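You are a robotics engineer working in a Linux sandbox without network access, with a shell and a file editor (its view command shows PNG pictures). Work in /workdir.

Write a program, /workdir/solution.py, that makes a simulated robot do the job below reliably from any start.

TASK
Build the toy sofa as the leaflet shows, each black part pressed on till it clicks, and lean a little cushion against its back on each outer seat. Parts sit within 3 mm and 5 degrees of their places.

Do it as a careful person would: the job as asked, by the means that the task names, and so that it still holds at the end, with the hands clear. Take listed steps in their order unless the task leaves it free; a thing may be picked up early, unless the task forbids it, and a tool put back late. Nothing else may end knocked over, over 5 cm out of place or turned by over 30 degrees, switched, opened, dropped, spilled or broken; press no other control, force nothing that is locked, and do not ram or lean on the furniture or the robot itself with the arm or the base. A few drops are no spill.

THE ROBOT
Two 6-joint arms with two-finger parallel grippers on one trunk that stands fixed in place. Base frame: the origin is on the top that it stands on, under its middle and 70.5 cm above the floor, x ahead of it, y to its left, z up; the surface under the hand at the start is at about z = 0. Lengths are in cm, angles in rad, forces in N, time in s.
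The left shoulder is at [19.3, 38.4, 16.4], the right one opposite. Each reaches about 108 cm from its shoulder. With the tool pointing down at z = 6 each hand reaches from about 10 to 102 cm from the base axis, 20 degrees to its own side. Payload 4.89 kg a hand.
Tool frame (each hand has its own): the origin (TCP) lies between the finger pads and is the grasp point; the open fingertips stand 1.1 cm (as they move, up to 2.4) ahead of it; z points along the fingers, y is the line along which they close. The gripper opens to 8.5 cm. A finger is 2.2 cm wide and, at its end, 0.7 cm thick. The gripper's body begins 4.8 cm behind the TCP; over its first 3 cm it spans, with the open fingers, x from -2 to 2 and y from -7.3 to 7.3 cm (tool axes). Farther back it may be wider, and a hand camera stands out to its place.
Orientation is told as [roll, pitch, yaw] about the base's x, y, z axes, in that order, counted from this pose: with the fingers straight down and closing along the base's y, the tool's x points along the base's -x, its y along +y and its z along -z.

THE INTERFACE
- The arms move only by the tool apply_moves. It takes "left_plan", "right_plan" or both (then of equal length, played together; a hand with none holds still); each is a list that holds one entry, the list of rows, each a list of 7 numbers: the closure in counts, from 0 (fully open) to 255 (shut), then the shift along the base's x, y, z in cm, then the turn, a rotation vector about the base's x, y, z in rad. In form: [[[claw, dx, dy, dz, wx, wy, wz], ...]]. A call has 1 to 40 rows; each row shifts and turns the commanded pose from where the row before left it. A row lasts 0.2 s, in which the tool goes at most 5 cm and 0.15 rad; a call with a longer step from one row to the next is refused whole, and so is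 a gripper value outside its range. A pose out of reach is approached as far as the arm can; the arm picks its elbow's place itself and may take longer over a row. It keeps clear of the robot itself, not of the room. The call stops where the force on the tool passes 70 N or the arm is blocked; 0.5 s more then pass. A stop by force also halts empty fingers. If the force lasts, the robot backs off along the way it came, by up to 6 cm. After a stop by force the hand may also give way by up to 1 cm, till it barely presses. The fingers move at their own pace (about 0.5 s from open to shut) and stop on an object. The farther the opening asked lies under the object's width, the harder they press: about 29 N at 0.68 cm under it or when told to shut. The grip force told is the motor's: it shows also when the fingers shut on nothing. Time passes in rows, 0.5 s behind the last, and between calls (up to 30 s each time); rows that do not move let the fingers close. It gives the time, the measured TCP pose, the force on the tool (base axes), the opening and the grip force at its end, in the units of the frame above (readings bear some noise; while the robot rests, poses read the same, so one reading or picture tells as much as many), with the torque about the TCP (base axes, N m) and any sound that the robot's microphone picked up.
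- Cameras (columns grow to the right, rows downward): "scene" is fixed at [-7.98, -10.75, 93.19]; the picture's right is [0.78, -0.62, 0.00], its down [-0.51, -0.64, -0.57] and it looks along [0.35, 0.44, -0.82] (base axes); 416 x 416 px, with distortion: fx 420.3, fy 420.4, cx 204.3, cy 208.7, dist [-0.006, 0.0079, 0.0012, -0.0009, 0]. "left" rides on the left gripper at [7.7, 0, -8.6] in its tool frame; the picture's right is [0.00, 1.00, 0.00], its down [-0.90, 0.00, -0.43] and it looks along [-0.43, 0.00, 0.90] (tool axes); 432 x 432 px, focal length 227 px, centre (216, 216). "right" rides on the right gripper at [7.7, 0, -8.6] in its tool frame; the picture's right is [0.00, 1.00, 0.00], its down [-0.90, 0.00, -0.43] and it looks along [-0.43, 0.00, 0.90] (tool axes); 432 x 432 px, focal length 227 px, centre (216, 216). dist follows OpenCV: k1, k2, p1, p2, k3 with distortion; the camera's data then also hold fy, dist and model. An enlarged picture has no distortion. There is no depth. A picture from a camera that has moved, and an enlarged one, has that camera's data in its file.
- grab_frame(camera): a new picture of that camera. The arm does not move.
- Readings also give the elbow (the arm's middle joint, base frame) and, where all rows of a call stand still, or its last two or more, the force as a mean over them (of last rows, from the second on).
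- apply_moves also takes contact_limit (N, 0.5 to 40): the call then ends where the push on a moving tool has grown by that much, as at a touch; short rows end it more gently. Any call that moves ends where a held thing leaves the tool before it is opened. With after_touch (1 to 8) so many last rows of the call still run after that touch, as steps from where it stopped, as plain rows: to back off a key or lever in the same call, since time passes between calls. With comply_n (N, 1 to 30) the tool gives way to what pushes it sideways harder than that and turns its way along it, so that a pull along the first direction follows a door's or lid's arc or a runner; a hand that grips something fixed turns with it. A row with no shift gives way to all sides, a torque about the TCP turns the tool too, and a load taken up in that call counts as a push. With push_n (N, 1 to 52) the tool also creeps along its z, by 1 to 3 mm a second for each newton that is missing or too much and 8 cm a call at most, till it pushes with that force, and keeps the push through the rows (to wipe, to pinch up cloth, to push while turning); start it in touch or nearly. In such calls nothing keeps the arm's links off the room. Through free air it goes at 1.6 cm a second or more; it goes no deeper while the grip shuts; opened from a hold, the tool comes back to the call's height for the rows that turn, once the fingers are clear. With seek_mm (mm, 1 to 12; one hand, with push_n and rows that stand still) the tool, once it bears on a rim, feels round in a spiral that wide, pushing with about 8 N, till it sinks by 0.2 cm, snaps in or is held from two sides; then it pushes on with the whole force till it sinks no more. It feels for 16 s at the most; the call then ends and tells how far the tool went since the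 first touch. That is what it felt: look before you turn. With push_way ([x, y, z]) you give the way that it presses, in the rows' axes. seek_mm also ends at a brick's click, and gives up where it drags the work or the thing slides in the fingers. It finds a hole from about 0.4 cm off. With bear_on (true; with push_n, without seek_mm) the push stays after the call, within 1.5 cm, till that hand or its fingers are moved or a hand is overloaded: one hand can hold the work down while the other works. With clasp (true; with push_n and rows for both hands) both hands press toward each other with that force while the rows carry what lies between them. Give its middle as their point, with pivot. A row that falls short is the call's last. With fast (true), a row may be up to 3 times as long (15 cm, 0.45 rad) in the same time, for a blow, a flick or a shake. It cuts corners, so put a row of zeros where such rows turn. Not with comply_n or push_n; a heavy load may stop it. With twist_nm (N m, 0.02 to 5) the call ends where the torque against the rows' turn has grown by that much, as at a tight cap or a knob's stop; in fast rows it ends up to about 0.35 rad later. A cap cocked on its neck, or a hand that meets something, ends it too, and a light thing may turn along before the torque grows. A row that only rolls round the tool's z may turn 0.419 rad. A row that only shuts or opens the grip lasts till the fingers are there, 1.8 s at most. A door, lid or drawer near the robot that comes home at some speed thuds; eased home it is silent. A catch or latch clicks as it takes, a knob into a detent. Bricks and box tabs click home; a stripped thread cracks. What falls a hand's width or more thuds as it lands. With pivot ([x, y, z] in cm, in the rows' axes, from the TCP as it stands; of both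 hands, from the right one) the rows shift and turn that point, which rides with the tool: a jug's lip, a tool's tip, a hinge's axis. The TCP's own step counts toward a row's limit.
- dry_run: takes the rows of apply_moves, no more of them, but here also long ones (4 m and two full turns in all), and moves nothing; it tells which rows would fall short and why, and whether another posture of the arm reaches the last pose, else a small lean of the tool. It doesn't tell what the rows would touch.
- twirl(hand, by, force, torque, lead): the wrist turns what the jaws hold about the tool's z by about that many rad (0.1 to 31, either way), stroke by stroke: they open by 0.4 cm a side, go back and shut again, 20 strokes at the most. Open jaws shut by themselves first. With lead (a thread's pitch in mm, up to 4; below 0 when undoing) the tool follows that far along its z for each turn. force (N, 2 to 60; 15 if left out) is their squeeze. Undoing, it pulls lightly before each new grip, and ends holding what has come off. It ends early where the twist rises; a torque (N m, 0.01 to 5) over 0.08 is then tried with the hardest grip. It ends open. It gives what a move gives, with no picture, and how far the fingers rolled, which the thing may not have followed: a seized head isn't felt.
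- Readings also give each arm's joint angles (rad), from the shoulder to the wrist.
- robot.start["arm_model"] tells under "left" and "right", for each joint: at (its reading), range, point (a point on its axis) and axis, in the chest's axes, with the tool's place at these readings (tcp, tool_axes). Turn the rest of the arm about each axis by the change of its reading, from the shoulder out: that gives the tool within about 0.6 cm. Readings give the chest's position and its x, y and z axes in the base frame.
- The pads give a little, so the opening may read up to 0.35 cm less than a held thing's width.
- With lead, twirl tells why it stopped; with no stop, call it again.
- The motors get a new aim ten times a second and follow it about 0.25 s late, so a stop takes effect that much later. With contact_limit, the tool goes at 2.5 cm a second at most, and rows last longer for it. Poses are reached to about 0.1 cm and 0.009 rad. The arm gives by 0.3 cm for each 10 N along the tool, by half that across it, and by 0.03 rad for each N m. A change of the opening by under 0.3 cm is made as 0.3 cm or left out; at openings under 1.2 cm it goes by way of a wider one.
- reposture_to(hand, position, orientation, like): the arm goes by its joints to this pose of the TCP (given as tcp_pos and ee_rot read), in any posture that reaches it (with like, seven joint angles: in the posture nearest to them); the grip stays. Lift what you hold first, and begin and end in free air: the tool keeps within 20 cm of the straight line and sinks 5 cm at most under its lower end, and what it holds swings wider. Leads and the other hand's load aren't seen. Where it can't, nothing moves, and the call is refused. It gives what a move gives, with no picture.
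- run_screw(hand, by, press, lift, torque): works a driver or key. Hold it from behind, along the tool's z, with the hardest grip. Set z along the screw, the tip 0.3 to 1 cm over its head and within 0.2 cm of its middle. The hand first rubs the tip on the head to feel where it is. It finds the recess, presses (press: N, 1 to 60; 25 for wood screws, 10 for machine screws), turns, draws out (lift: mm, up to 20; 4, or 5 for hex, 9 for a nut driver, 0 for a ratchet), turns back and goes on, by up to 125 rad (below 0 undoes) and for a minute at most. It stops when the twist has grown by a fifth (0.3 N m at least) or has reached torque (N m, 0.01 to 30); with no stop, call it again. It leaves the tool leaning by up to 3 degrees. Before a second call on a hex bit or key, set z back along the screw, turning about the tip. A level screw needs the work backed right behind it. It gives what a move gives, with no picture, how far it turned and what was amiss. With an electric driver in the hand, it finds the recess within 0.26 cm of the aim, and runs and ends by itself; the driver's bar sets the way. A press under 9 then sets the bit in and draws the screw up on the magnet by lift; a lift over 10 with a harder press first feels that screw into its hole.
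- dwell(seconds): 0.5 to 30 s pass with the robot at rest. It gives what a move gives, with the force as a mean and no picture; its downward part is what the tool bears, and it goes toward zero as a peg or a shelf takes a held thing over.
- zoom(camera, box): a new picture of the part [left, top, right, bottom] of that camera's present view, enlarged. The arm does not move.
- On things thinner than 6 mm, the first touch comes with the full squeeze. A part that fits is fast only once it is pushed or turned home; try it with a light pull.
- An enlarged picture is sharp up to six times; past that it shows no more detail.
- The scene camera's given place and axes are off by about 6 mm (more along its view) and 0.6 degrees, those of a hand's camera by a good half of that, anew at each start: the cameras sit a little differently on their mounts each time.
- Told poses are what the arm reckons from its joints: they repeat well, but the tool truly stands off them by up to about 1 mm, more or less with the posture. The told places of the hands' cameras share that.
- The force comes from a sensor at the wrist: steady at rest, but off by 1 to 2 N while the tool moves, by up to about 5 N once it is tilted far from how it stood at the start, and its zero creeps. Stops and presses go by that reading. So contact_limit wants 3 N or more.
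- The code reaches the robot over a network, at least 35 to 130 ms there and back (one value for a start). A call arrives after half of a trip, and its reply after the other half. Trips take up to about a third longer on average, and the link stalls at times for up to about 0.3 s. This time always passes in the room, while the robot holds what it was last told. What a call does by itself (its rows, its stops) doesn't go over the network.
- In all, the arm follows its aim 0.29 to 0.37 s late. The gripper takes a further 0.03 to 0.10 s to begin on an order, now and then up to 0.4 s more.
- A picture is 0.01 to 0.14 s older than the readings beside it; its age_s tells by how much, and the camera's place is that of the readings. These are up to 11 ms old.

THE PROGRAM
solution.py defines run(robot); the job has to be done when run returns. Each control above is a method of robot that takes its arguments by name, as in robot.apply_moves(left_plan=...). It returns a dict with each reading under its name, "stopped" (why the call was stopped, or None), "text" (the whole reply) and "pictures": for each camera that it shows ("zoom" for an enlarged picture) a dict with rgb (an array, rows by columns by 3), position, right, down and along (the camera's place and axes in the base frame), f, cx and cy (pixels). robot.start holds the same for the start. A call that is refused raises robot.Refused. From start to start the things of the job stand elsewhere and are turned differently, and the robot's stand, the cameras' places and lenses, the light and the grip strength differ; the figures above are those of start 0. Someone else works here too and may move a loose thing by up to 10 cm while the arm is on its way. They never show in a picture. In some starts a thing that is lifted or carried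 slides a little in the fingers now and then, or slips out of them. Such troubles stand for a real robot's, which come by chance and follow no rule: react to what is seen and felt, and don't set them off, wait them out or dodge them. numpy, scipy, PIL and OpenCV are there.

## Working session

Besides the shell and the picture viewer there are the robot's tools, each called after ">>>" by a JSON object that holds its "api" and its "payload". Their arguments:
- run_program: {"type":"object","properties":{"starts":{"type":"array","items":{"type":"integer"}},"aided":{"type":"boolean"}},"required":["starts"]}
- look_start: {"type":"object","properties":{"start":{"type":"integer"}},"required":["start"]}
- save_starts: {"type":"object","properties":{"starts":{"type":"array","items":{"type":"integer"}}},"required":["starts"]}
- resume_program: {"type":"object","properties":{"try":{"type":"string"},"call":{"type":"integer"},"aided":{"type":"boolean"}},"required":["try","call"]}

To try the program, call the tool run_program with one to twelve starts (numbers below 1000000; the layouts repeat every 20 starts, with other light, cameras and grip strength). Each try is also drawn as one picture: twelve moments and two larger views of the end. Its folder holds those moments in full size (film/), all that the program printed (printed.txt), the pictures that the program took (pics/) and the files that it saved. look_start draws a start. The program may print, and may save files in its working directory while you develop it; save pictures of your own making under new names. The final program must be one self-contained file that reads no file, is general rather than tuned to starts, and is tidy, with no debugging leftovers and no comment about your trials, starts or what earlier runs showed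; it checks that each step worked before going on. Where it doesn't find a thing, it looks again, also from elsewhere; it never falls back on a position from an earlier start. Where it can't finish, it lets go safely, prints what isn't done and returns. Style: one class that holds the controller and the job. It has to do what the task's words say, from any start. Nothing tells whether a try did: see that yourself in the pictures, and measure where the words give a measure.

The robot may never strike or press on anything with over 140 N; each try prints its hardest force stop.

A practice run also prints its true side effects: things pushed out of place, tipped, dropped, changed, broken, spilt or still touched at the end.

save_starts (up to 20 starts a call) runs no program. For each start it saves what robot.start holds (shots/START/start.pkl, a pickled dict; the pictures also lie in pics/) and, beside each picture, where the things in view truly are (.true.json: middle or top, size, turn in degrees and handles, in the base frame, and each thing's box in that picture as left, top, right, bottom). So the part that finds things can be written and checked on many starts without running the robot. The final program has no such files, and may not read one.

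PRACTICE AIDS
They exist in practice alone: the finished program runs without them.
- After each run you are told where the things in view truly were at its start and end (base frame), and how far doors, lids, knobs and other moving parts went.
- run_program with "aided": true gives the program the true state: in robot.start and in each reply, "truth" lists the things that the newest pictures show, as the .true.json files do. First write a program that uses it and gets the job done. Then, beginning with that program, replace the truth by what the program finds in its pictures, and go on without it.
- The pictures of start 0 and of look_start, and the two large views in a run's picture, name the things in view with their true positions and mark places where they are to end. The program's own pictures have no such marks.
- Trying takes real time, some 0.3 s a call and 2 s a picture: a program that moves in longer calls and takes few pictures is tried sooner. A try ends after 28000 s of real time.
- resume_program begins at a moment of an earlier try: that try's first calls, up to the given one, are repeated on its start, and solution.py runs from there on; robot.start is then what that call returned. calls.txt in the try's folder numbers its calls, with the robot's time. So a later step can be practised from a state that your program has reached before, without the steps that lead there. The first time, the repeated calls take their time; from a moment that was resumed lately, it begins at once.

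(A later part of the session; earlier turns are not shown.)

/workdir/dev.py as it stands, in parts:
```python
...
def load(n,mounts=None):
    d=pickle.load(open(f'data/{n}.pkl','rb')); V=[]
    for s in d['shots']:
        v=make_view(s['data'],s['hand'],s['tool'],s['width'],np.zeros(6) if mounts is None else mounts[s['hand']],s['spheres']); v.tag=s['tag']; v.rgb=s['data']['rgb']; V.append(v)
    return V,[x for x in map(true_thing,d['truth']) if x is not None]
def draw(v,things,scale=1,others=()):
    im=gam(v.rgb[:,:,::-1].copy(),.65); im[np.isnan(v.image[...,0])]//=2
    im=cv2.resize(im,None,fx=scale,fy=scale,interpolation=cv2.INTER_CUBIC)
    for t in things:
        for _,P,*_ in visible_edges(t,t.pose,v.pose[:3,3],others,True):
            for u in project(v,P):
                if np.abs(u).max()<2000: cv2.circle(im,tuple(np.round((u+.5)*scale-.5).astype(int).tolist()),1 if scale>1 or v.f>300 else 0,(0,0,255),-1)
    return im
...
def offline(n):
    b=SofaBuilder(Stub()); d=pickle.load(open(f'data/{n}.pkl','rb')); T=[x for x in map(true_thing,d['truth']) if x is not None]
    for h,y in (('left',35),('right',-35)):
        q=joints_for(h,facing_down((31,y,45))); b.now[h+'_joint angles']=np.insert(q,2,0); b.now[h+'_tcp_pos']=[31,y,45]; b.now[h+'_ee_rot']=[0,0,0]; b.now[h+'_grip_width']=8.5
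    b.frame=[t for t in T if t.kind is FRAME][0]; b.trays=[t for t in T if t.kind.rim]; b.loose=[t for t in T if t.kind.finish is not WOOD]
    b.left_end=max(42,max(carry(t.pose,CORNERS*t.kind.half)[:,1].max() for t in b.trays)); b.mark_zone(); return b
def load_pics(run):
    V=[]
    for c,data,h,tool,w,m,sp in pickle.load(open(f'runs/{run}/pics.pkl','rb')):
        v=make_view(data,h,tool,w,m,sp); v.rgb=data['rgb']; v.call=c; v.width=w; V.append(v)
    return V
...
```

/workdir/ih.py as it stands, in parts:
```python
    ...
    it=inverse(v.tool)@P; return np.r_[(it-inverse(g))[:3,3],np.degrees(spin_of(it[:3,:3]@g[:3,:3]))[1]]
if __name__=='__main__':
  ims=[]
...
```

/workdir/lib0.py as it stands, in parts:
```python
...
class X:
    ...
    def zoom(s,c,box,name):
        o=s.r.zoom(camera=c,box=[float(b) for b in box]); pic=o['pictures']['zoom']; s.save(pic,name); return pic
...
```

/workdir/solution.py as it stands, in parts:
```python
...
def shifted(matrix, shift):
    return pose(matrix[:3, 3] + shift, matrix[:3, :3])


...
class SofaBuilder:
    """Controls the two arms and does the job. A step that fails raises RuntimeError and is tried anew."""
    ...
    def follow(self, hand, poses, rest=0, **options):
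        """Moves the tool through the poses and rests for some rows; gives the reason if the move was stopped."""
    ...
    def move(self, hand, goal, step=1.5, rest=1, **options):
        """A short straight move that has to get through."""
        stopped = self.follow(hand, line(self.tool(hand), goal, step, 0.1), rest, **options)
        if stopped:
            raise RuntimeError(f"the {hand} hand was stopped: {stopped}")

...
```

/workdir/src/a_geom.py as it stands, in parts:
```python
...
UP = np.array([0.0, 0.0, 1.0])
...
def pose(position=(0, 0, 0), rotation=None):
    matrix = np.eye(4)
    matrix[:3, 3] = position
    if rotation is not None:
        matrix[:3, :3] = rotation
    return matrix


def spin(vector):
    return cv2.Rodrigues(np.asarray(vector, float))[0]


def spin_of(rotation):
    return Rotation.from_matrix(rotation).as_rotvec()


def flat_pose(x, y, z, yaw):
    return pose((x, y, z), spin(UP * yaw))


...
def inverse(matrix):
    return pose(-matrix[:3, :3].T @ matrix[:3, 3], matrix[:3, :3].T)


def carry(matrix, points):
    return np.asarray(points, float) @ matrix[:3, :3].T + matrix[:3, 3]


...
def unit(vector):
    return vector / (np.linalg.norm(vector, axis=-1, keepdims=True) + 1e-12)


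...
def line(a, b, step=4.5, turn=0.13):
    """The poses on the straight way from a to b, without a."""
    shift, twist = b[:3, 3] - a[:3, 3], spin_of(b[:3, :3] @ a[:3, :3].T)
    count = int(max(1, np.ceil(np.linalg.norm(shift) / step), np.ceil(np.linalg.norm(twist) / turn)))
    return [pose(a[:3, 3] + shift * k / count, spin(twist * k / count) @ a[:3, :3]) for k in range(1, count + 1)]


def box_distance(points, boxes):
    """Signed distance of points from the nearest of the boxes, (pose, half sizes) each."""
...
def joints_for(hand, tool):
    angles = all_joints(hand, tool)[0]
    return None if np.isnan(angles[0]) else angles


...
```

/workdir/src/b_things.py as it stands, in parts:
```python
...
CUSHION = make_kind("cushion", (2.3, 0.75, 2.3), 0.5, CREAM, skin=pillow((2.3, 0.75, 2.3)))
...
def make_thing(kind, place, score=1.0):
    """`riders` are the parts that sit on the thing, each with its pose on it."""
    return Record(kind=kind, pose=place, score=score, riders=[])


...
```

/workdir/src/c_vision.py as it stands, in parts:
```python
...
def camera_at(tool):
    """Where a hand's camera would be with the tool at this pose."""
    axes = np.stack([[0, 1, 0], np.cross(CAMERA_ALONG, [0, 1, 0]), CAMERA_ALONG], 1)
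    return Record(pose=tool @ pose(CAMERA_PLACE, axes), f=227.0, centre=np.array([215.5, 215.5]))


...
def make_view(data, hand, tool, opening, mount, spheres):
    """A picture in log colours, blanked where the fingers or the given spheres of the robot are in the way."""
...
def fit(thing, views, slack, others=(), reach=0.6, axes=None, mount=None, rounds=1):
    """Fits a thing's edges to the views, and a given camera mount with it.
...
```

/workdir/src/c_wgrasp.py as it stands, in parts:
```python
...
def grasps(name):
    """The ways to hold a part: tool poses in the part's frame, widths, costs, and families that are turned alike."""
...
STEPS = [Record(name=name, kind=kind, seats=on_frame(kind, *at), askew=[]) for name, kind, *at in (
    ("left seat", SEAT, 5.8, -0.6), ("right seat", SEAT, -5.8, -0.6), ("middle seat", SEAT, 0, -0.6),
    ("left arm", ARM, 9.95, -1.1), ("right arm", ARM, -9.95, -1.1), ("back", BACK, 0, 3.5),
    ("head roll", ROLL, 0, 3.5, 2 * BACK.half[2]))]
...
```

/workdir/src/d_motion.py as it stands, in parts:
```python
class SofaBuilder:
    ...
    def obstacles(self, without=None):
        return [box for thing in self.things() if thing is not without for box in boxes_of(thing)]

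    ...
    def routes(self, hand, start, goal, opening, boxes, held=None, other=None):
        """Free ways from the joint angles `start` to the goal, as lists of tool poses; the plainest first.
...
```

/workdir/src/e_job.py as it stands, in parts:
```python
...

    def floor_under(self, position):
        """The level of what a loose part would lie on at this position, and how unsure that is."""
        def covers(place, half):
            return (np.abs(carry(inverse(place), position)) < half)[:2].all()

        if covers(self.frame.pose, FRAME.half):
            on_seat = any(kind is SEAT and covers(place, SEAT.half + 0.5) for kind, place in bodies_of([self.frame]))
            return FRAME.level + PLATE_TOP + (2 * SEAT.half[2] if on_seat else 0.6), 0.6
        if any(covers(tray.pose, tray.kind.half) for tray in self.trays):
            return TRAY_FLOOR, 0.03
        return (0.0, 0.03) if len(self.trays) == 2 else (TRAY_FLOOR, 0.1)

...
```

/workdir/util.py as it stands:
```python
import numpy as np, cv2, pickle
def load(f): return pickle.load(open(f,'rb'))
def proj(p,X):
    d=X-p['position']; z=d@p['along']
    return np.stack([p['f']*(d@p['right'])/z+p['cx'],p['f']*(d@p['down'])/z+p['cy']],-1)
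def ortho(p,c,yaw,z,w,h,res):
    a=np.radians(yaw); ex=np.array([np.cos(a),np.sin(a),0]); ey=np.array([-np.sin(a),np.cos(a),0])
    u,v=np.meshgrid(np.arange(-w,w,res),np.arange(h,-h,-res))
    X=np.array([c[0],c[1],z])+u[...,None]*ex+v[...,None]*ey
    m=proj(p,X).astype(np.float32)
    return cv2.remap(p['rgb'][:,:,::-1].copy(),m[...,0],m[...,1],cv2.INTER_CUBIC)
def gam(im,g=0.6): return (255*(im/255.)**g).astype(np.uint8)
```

```bash
cd /workdir && cat > t35.py <<'E'
exec(open('dev.py').read())
import json,re
known=grasps('cushion')
G0=known.tools[np.argmin(np.abs(known.tools[:,:3,3]-[0,-1.22,2.62]).sum(1)+np.abs(known.tools[:,:3,2]-[0,.26,-.97]).sum(1)+(known.widths!=4.6))]
def both(tool):
    return [tool@inverse(G0@pose(rotation=spin((0,0,a)))) for a in (0,np.pi)]
def from_png(run,c,width=4.5):
    f=glob.glob(f'runs/{run}/pics/{c:03d}_*.png')[0]; d=json.load(open(f[:-3]+'json')); d['rgb']=cv2.imread(f)[:,:,::-1]
    cam=pose(d['position'],np.stack([d['right'],d['down'],d['along']],1)); tool=cam@inverse(camera_at(np.eye(4)).pose)
    v=make_view(d,'right',tool,width,np.zeros(6),[]); v.rgb=d['rgb']; v.call=c; return v
def fits(v,P):
    tool=v.tool; down=unit(tool[2,1]*tool[:3,1]-UP); axes=np.stack([np.cross(tool[:3,1],down),tool[:3,1],down],1)
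    t=make_thing(CUSHION,P)
    return [fit(t,[v],s,(),r,axes,rounds=n) for s,r,n in (((.12,.08,.2,.01,.012,.01),.35,1),((.2,.08,.7,.01,.025,.01),1.,1),((.3,.15,.7,.1,.1,.03),.8,3))],axes
def row(tag,v,P,ims):
    R,axes=fits(v,P); f=R[2]
    print(tag,'count %.0f shares %.2f %.2f %.2f'%(R[0].count,*[r.share for r in R]),'free shift',(f.pose-P)[:3,3]@axes,'turn',np.degrees(spin_of(f.pose[:3,:3]@P[:3,:3].T)@axes).round(0))
    im=cv2.resize(draw(v,[make_thing(CUSHION,P)],1),(300,300),interpolation=cv2.INTER_AREA); cv2.putText(im,tag,(4,16),0,.5,(0,0,255),1); ims.append(im)
if __name__=='__main__':
    ims=[]
    for run,cs in (('037_start100',(394,397,423,426,435,438,446,449,496,500)),):
        for c in cs:
            v=from_png(run,c); P=max(both(v.tool),key=lambda P:fits(v,P)[0][1].share) if c<400 or c>490 else both(v.tool)[k0] if c>423 else None
            if P is None: k0=int(np.argmax([fits(v,P)[0][1].share for P in both(v.tool)])); P=both(v.tool)[k0]
            row('%s %d'%(run[4:],c),v,P,ims)
    for run,c in (('026_start49',303),('030_start55',313),('026_start38',328),('032_start63',351),('030_start55',345),('032_start63',319),('028_start57',342)):
        v=[v for v in load_pics(run) if v.call==c][0]; P=max(both(v.tool),key=lambda P:fits(v,P)[0][1].share); row('%s %d'%(run[4:],c),v,P,ims)
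    while len(ims)%6: ims.append(ims[0]*0)
    cv2.imwrite('v/a.png',np.vstack([np.hstack(ims[k:k+6]) for k in range(0,len(ims),6)]))
E
python3 t35.py
```

```text
start100 394 count 30 shares 0.77 0.69 0.78 free shift [0.03 0.   0.32] turn [ 1. -3. -0.]
start100 397 count 30 shares 0.73 0.78 0.84 free shift [0.03 0.01 0.34] turn [ 1. -3. -0.]
start100 423 count 28 shares 0.54 0.54 0.79 free shift [0.02 0.04 0.02] turn [-1.  2.  0.]
start100 426 count 28 shares 0.07 0.78 1.00 free shift [-0.14  0.03 -0.42] turn [ 4. -1. -0.]
start100 435 count 29 shares 0.07 0.42 0.81 free shift [-0.18 -0.   -0.44] turn [ 4. -3. -0.]
start100 438 count 28 shares 0.00 0.32 0.50 free shift [-0.1   0.03 -0.42] turn [-3.  0.  0.]
start100 446 count 28 shares 0.00 0.00 0.00 free shift [0. 0. 0.] turn [-0.  0. -0.]
start100 449 count 29 shares 0.00 0.00 0.00 free shift [ 0.02 -0.03 -0.04] turn [ 2.  0. -0.]
start100 496 count 30 shares 0.03 0.41 0.38 free shift [-0.15 -0.   -0.71] turn [ 1.  2. -0.]
start100 500 count 30 shares 0.07 0.36 0.33 free shift [-0.08  0.01 -0.62] turn [-1.  1.  0.]
start49 303 count 24 shares 0.42 0.50 0.88 free shift [-0.09  0.01 -0.05] turn [-1. -2. -0.]
start55 313 count 31 shares 0.52 0.52 0.55 free shift [-0.    0.05  0.31] turn [ 1. -1. -0.]
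start38 328 count 30 shares 0.43 0.40 0.37 free shift [ 0.   -0.    0.01] turn [-0.  0.  0.]
start63 351 count 31 shares 0.52 0.61 0.60 free shift [-0.05  0.05  0.13] turn [-1.  1. -0.]
start55 345 count 30 shares 0.53 0.53 0.53 free shift [-0.01  0.01  0.02] turn [0. 0. 0.]
start63 319 count 30 shares 0.57 0.61 0.61 free shift [0.02 0.04 0.2 ] turn [-1.  1. -0.]
start57 342 count 1 shares 0.05 0.05 0.05 free shift [0.03 0.01 0.04] turn [-0.  0. -0.]
```

View /workdir/v/a.png

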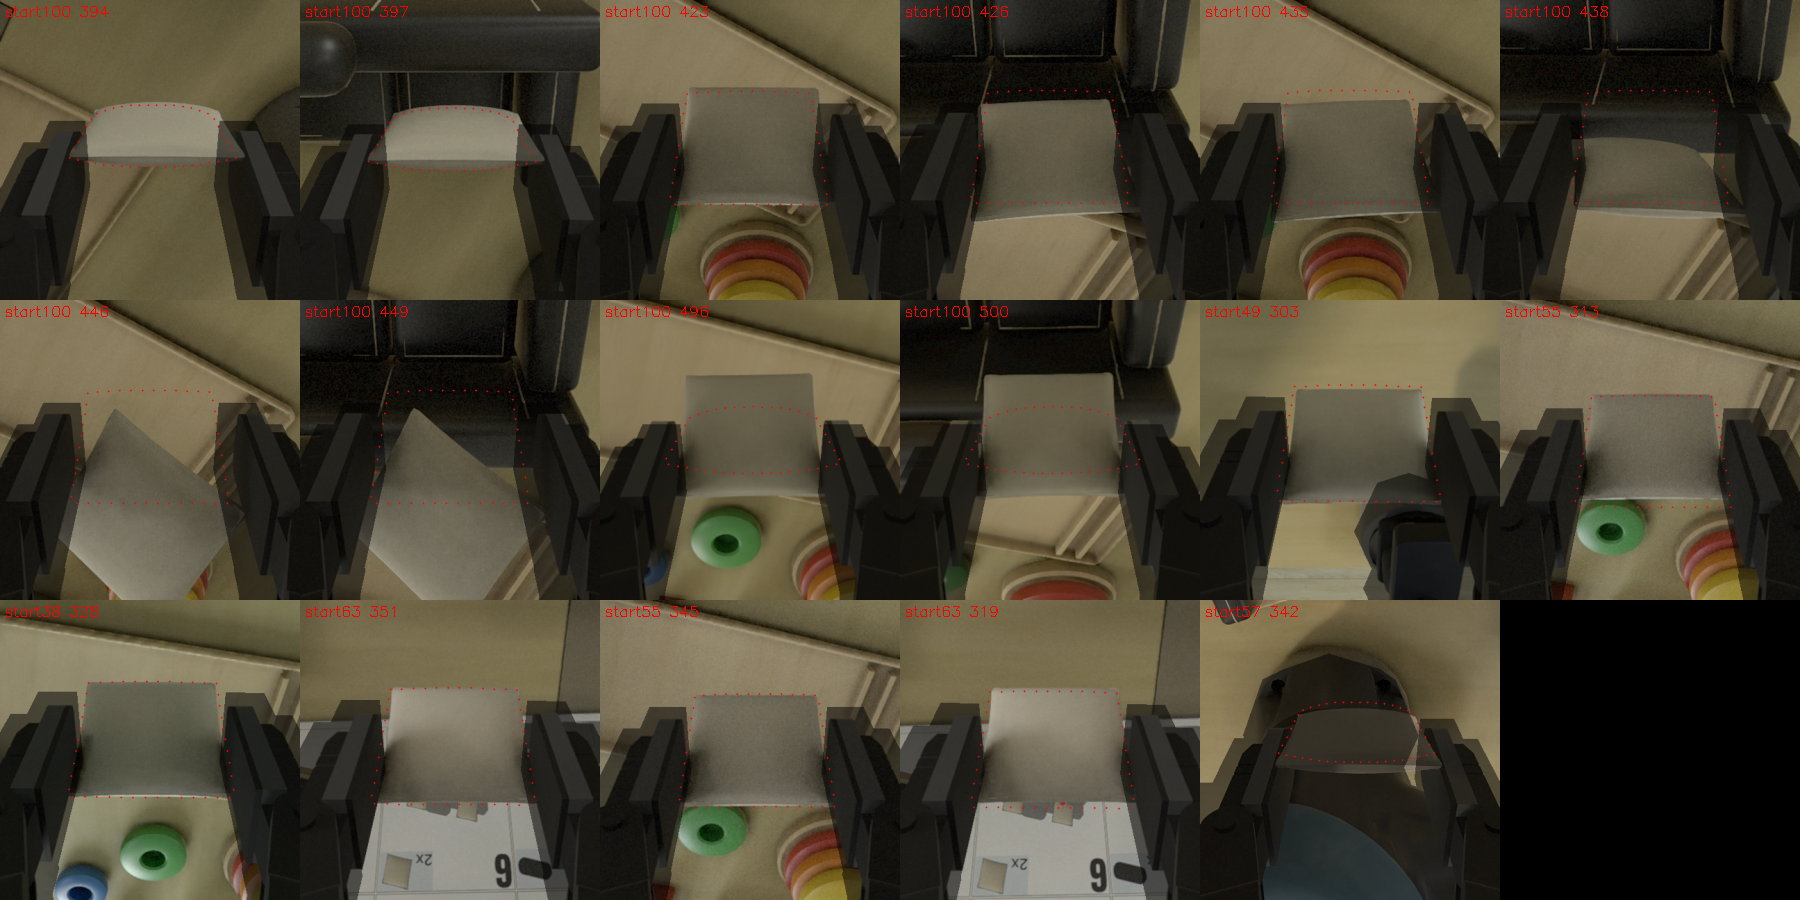

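```bash
cd /workdir && cat > t36.py <<'E'
import sys; sys.argv=sys.argv[:1]
src=open('t35.py').read().split("if __name__")[0]; exec(src)
b=offline(0); b.frame.pose=flat_pose(30.6,30.7,1.6,np.radians(-156))
b.frame.riders=[(make_thing(s.kind,np.eye(4)),s.seats[0]) for s in STEPS[:8]]; b.loose=[]
a,g=from_png('037_start100',423).tool,from_png('037_start100',426).tool
k0=int(np.argmax([fits(from_png('037_start100',423),P)[0][1].share for P in both(a)]))
it=inverse(a)@both(a)[k0]
F=inverse(b.frame.pose)
print('from',(F@a@it)[:3,3],'to',(F@g@it)[:3,3])
held=Record(part=make_thing(CUSHION,a@it),in_tool=it)
boxes=b.obstacles()
def gap(T): return box_distance(carry(T@it,CUSHION.skin),boxes).min()
for way in itertools.islice(b.routes('right',joints_for('right',a),g,4.5,boxes,held),3):
    print('way'); P=[a]+way
    for T in P: print('  ',(F@T@it)[:3,3],'gap %.2f'%gap(T))
    fine=[q for p,r in zip(P,P[1:]) for q in line(p,r,np.linalg.norm((r-p)[:3,3])/19.99+1e-9,9)]
    for tau in (0,.1,.2):
        x=a[:3,3].copy(); gs=[]
        for T in fine+[g]*60:
            x+= (T[:3,3]-x)*(1 if tau==0 else .01/tau); gs.append(gap(pose(x,T[:3,:3])))
        print('  lag',tau,'least gap %.2f'%min(gs))
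E
python3 t36.py
```

```text
from [-0.53  7.63 19.66] to [-5.6   1.57  9.47]
way
   [-0.53  7.63 19.66] gap 7.93
   [-2.44  7.21 18.02] gap 6.33
   [-4.31  6.85 16.29] gap 4.60
   [-6.12  6.55 14.47] gap 3.05
   [-5.95  4.05 12.01] gap 1.07
   [-5.6   1.57  9.47] gap 0.80
  lag 0 least gap 0.72
  lag 0.1 least gap 0.71
  lag 0.2 least gap 0.72
way
   [-0.53  7.63 19.66] gap 7.93
   [-0.53  7.63 22.66] gap 10.85
   [-2.86  8.58 23.68] gap 12.14
   [-5.09  9.66 24.66] gap 13.50
   [-7.07 10.11 26.57] gap 15.59
   [-8.8  10.75 28.38] gap 17.79
   [-10.27  11.55  30.08] gap 19.96
   [-11.49  12.51  31.66] gap 22.05
   [-11.25  11.17  28.92] gap 19.07
   [-10.75   9.95  26.09] gap 16.00
   [-9.98  8.87 23.21] gap 12.85
   [-8.94  7.93 20.3 ] gap 9.62
   [-7.66  7.15 17.38] gap 6.34
   [-6.12  6.55 14.47] gap 3.05
   [-5.95  4.05 12.01] gap 1.07
   [-5.6   1.57  9.47] gap 0.80
  lag 0 least gap 0.72
  lag 0.1 least gap 0.72
  lag 0.2 least gap 0.74
way
   [-0.53  7.63 19.66] gap 7.93
   [ 1.44  9.07 22.25] gap 10.84
   [ 3.52 10.57 24.66] gap 13.63
   [ 1.22 11.53 24.68] gap 14.03
   [-1.05 12.6  24.66] gap 14.53
   [-1.48 14.9  27.03] gap 17.77
   [-1.72 17.23 29.37] gap 21.00
   [-1.78 19.56 31.66] gap 24.22
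   [-2.82 17.72 29.45] gap 21.44
   [-3.73 15.86 27.15] gap 18.55
   [-4.5  13.99 24.77] gap 15.55
   [-5.12 12.11 22.31] gap 12.45
   [-5.6  10.24 19.76] gap 9.30
   [-5.93  8.38 17.15] gap 6.14
   [-6.12  6.55 14.47] gap 3.05
   [-5.95  4.05 12.01] gap 1.07
   [-5.6   1.57  9.47] gap 0.80
  lag 0 least gap 0.72
  lag 0.1 least gap 0.71
  lag 0.2 least gap 0.72
```

```bash
cd /workdir && cat >> t36.py <<'E'
way=next(b.routes('right',joints_for('right',a),g,4.5,boxes,held))
high=next(b.routes('right',joints_for('right',a),shifted(g,3*UP),4.5,boxes,held))
print('high route',[round(gap(T),2) for T in high])
rel=lambda W:[(inverse(a)@T).tolist() for T in W]
open('x_way.py','w').write('''
OLD, HIGH = %r, %r
def run(robot):
    b = SofaBuilder(robot); b.opening["right"] = 3.6; a = b.tool("right")
    old, high = [[a @ np.array(T) for T in W] for W in (OLD, HIGH)]
    def shot(name):
        im = robot.zoom(camera="right", box=[130., 170., 302., 342.])["pictures"]["zoom"]["rgb"]
        cv2.imwrite("brush_%%s.png" %% name, im[:, :, ::-1]); print(name, b.now["right_grip_width"])
    shot("0_before")
    b.follow("right", high, rest=2); b.move("right", old[-1]); shot("1_from_above")
    b.move("right", high[-1]); b.follow("right", high[-2::-1] + [a], rest=2); shot("2_back")
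    b.follow("right", old, rest=2); shot("3_old_route")
'''%(rel(way),rel(high)))
E
python3 t36.py | tail -1; cat final_v2.py x_way.py > solution.py
```

```text
high route [10.85, 12.14, 13.5, 10.06, 6.75, 3.69, 1.64]
```

>>> {"api": "resume_program", "payload": {"try": "037_start100", "call": 383}}

```text
start 100: the program ran to its end; ended at 603 s after 9 calls; force stops 0; side effects: dsofa cushion2 is still touched; picture: runs/038_start100/film.png
truly, at the start (base frame, cm): toy sofa frame middle [30.6, 30.7, 1.8], turned -156.0 degrees; toy cushion middle [47.5, 16.5, 2.8], turned -90.0 degrees; toy cushion middle [47.5, 9.1, 2.8], turned -90.0 degrees; toy sofa seat middle [23.4, 11.4, 1.5], turned -86.0 degrees; toy sofa seat middle [32.1, 14.2, 1.5], turned -89.0 degrees; toy sofa seat middle [40.8, 11.4, 1.5], turned -92.0 degrees; toy sofa arm middle [6.5, 75.3, 1.1], turned -174.0 degrees; toy sofa arm middle [22.6, 44.7, 1.1], turned -131.0 degrees; toy sofa back middle [33.0, 62.5, 4.2], turned -90.0 degrees; toy head roll middle [23.7, 57.6, 1.7], turned 127.0 degrees; yellow stacking ring middle [50.0, -2.5, 6.1], turned -90.0 degrees; teal fish ball middle [47.8, 68.4, 5.2], turned -90.0 degrees; orange stacking ring middle [50.0, -2.5, 4.3], turned -90.0 degrees; pink and blue spiky ball middle [53.5, 76.9, 5.9], turned 13.0 degrees; green stacking ring middle [36.5, -1.5, 0.9], turned -90.0 degrees; red stacking ring middle [50.0, -2.5, 2.5], turned -90.0 degrees
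truly, at the end (base frame, cm): toy sofa frame middle [30.5, 30.7, 1.8], turned -157.0 degrees; toy cushion middle [25.7, 27.0, 6.7], turned -156.0 degrees; toy cushion middle [36.3, 31.7, 11.0], turned -157.0 degrees; toy sofa seat middle [30.2, 31.2, 3.4], turned 114.0 degrees; toy sofa seat middle [24.9, 28.9, 3.4], turned -66.0 degrees; toy sofa seat middle [35.6, 33.5, 3.4], turned -156.0 degrees; toy sofa arm middle [20.9, 27.7, 4.7], turned 24.0 degrees; toy sofa arm middle [39.2, 35.6, 4.7], turned -156.0 degrees; toy sofa back middle [31.9, 27.4, 6.1], turned -157.0 degrees; toy head roll middle [31.9, 27.4, 10.2], turned 24.0 degrees; tray of sofa seats middle [35.0, 12.8, 0.8], turned -90.0 degrees; toy sofa leaflet middle [63.7, 28.7, 13.3], turned -89.0 degrees; tray of sofa arms middle [28.0, 62.5, 0.7], turned -90.0 degrees; yellow stacking ring middle [50.0, -2.5, 6.1], turned -90.0 degrees; orange stacking ring middle [50.0, -2.5, 4.3], turned -90.0 degrees; red stacking ring middle [50.0, -2.5, 2.5], turned -90.0 degrees
truly, parts that move: shape sorter lid turns from 0 (shut) to 115 (open) degrees: -0 at the start, -0 to -0 on the way, -0 at the end; left birch drawer slides from 0 (shut) to 304 (open) mm: 0 at the start, 0 to 0 on the way, 0 at the end; top grey drawer slides from 0 (shut) to 296 (open) mm: 0 at the start, 0 to 0 on the way, 0 at the end; middle grey drawer slides from 0 (shut) to 296 (open) mm: 0 at the start, 0 to 0 on the way, 0 at the end
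0_before 4.59
1_from_above 4.59
2_back 4.59
3_old_route 4.59
```

```bash
cd /workdir && cp final_v2.py solution.py && python3 - <<'E'
import cv2,glob,numpy as np
from util import gam
fs=sorted(glob.glob('runs/038_start100/brush_*.png')); ims=[]
for f in fs:
    im=cv2.resize(gam(cv2.imread(f),.6),(400,400)); cv2.putText(im,f.split('brush_')[1],(4,16),0,.55,(0,0,255),1)
    for y in (110,130,270,290): cv2.line(im,(90,y),(310,y),(0,255,0),1)
    ims.append(im)
cv2.imwrite('v/a.png',np.hstack(ims))
E
```

```text
(no output)
```

View /workdir/v/a.png

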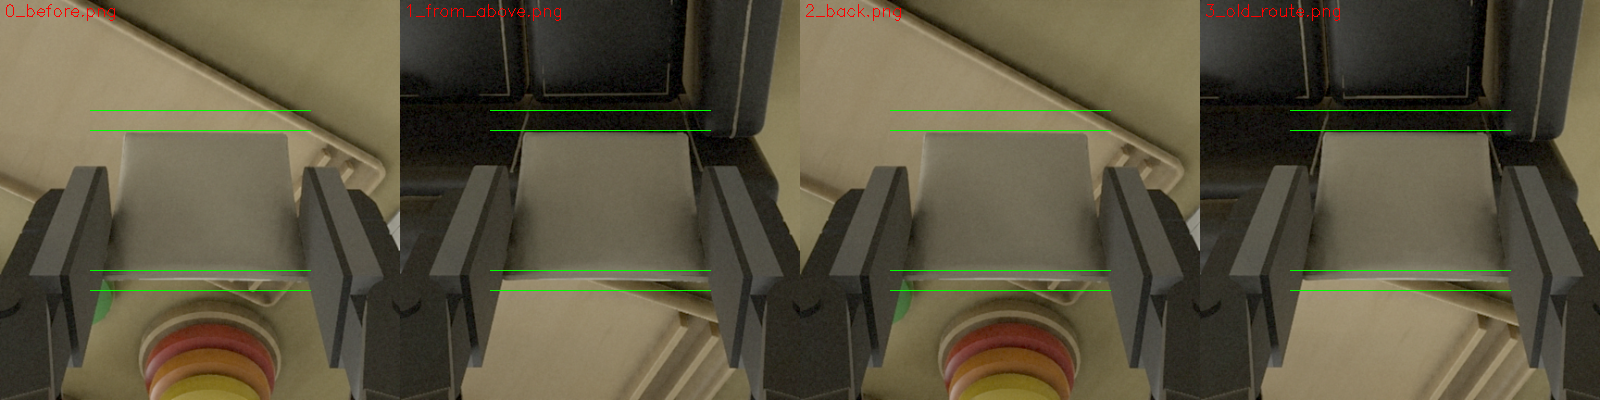

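```bash
cd /workdir && cmp solution.py final_v2.py && echo same && wc -l src/*.py && cat build.py && cat ed.py
```

```text
same
   245 src/a_geom.py
   128 src/b_things.py
   366 src/c_vision.py
   103 src/c_wgrasp.py
   288 src/d_motion.py
   666 src/e_job.py
    46 src/z_debug.py
  1842 total
import sys,glob,re
src=''.join(open(f).read() for f in sorted(glob.glob('src/*.py')))
a=sys.argv[1:]
if a[:1]==['final']:
    src=''.join(l for l in src.splitlines(True) if '#DBG' not in l)
elif a:   # try-dir call [extra file]
    src+='RESUME = (%s, %r)\n'%(a[1],open(glob.glob(f'runs/{a[0]}/state_{a[1]}.pkl')[0],'rb').read())
    if a[2:]: src+=open(a[2]).read()
compile(src,'solution.py','exec'); open('solution.py','w').write(src); print(len(src.splitlines()),'lines')
def sub(f,*pairs):
    s=open(f).read()
    for a,b in zip(pairs[::2],pairs[1::2]):
        assert s.count(a)==1,(f,a,s.count(a)); s=s.replace(a,b)
    open(f,'w').write(s)
def between(f,a,b,new):
    s=open(f).read(); i=s.index(a); j=s.index(b,i); open(f,'w').write(s[:i]+new+s[j:])
A,B,C,G,D,J,Z=['src/'+n+'.py' for n in ('a_geom','b_things','c_vision','c_wgrasp','d_motion','e_job','z_debug')]
```

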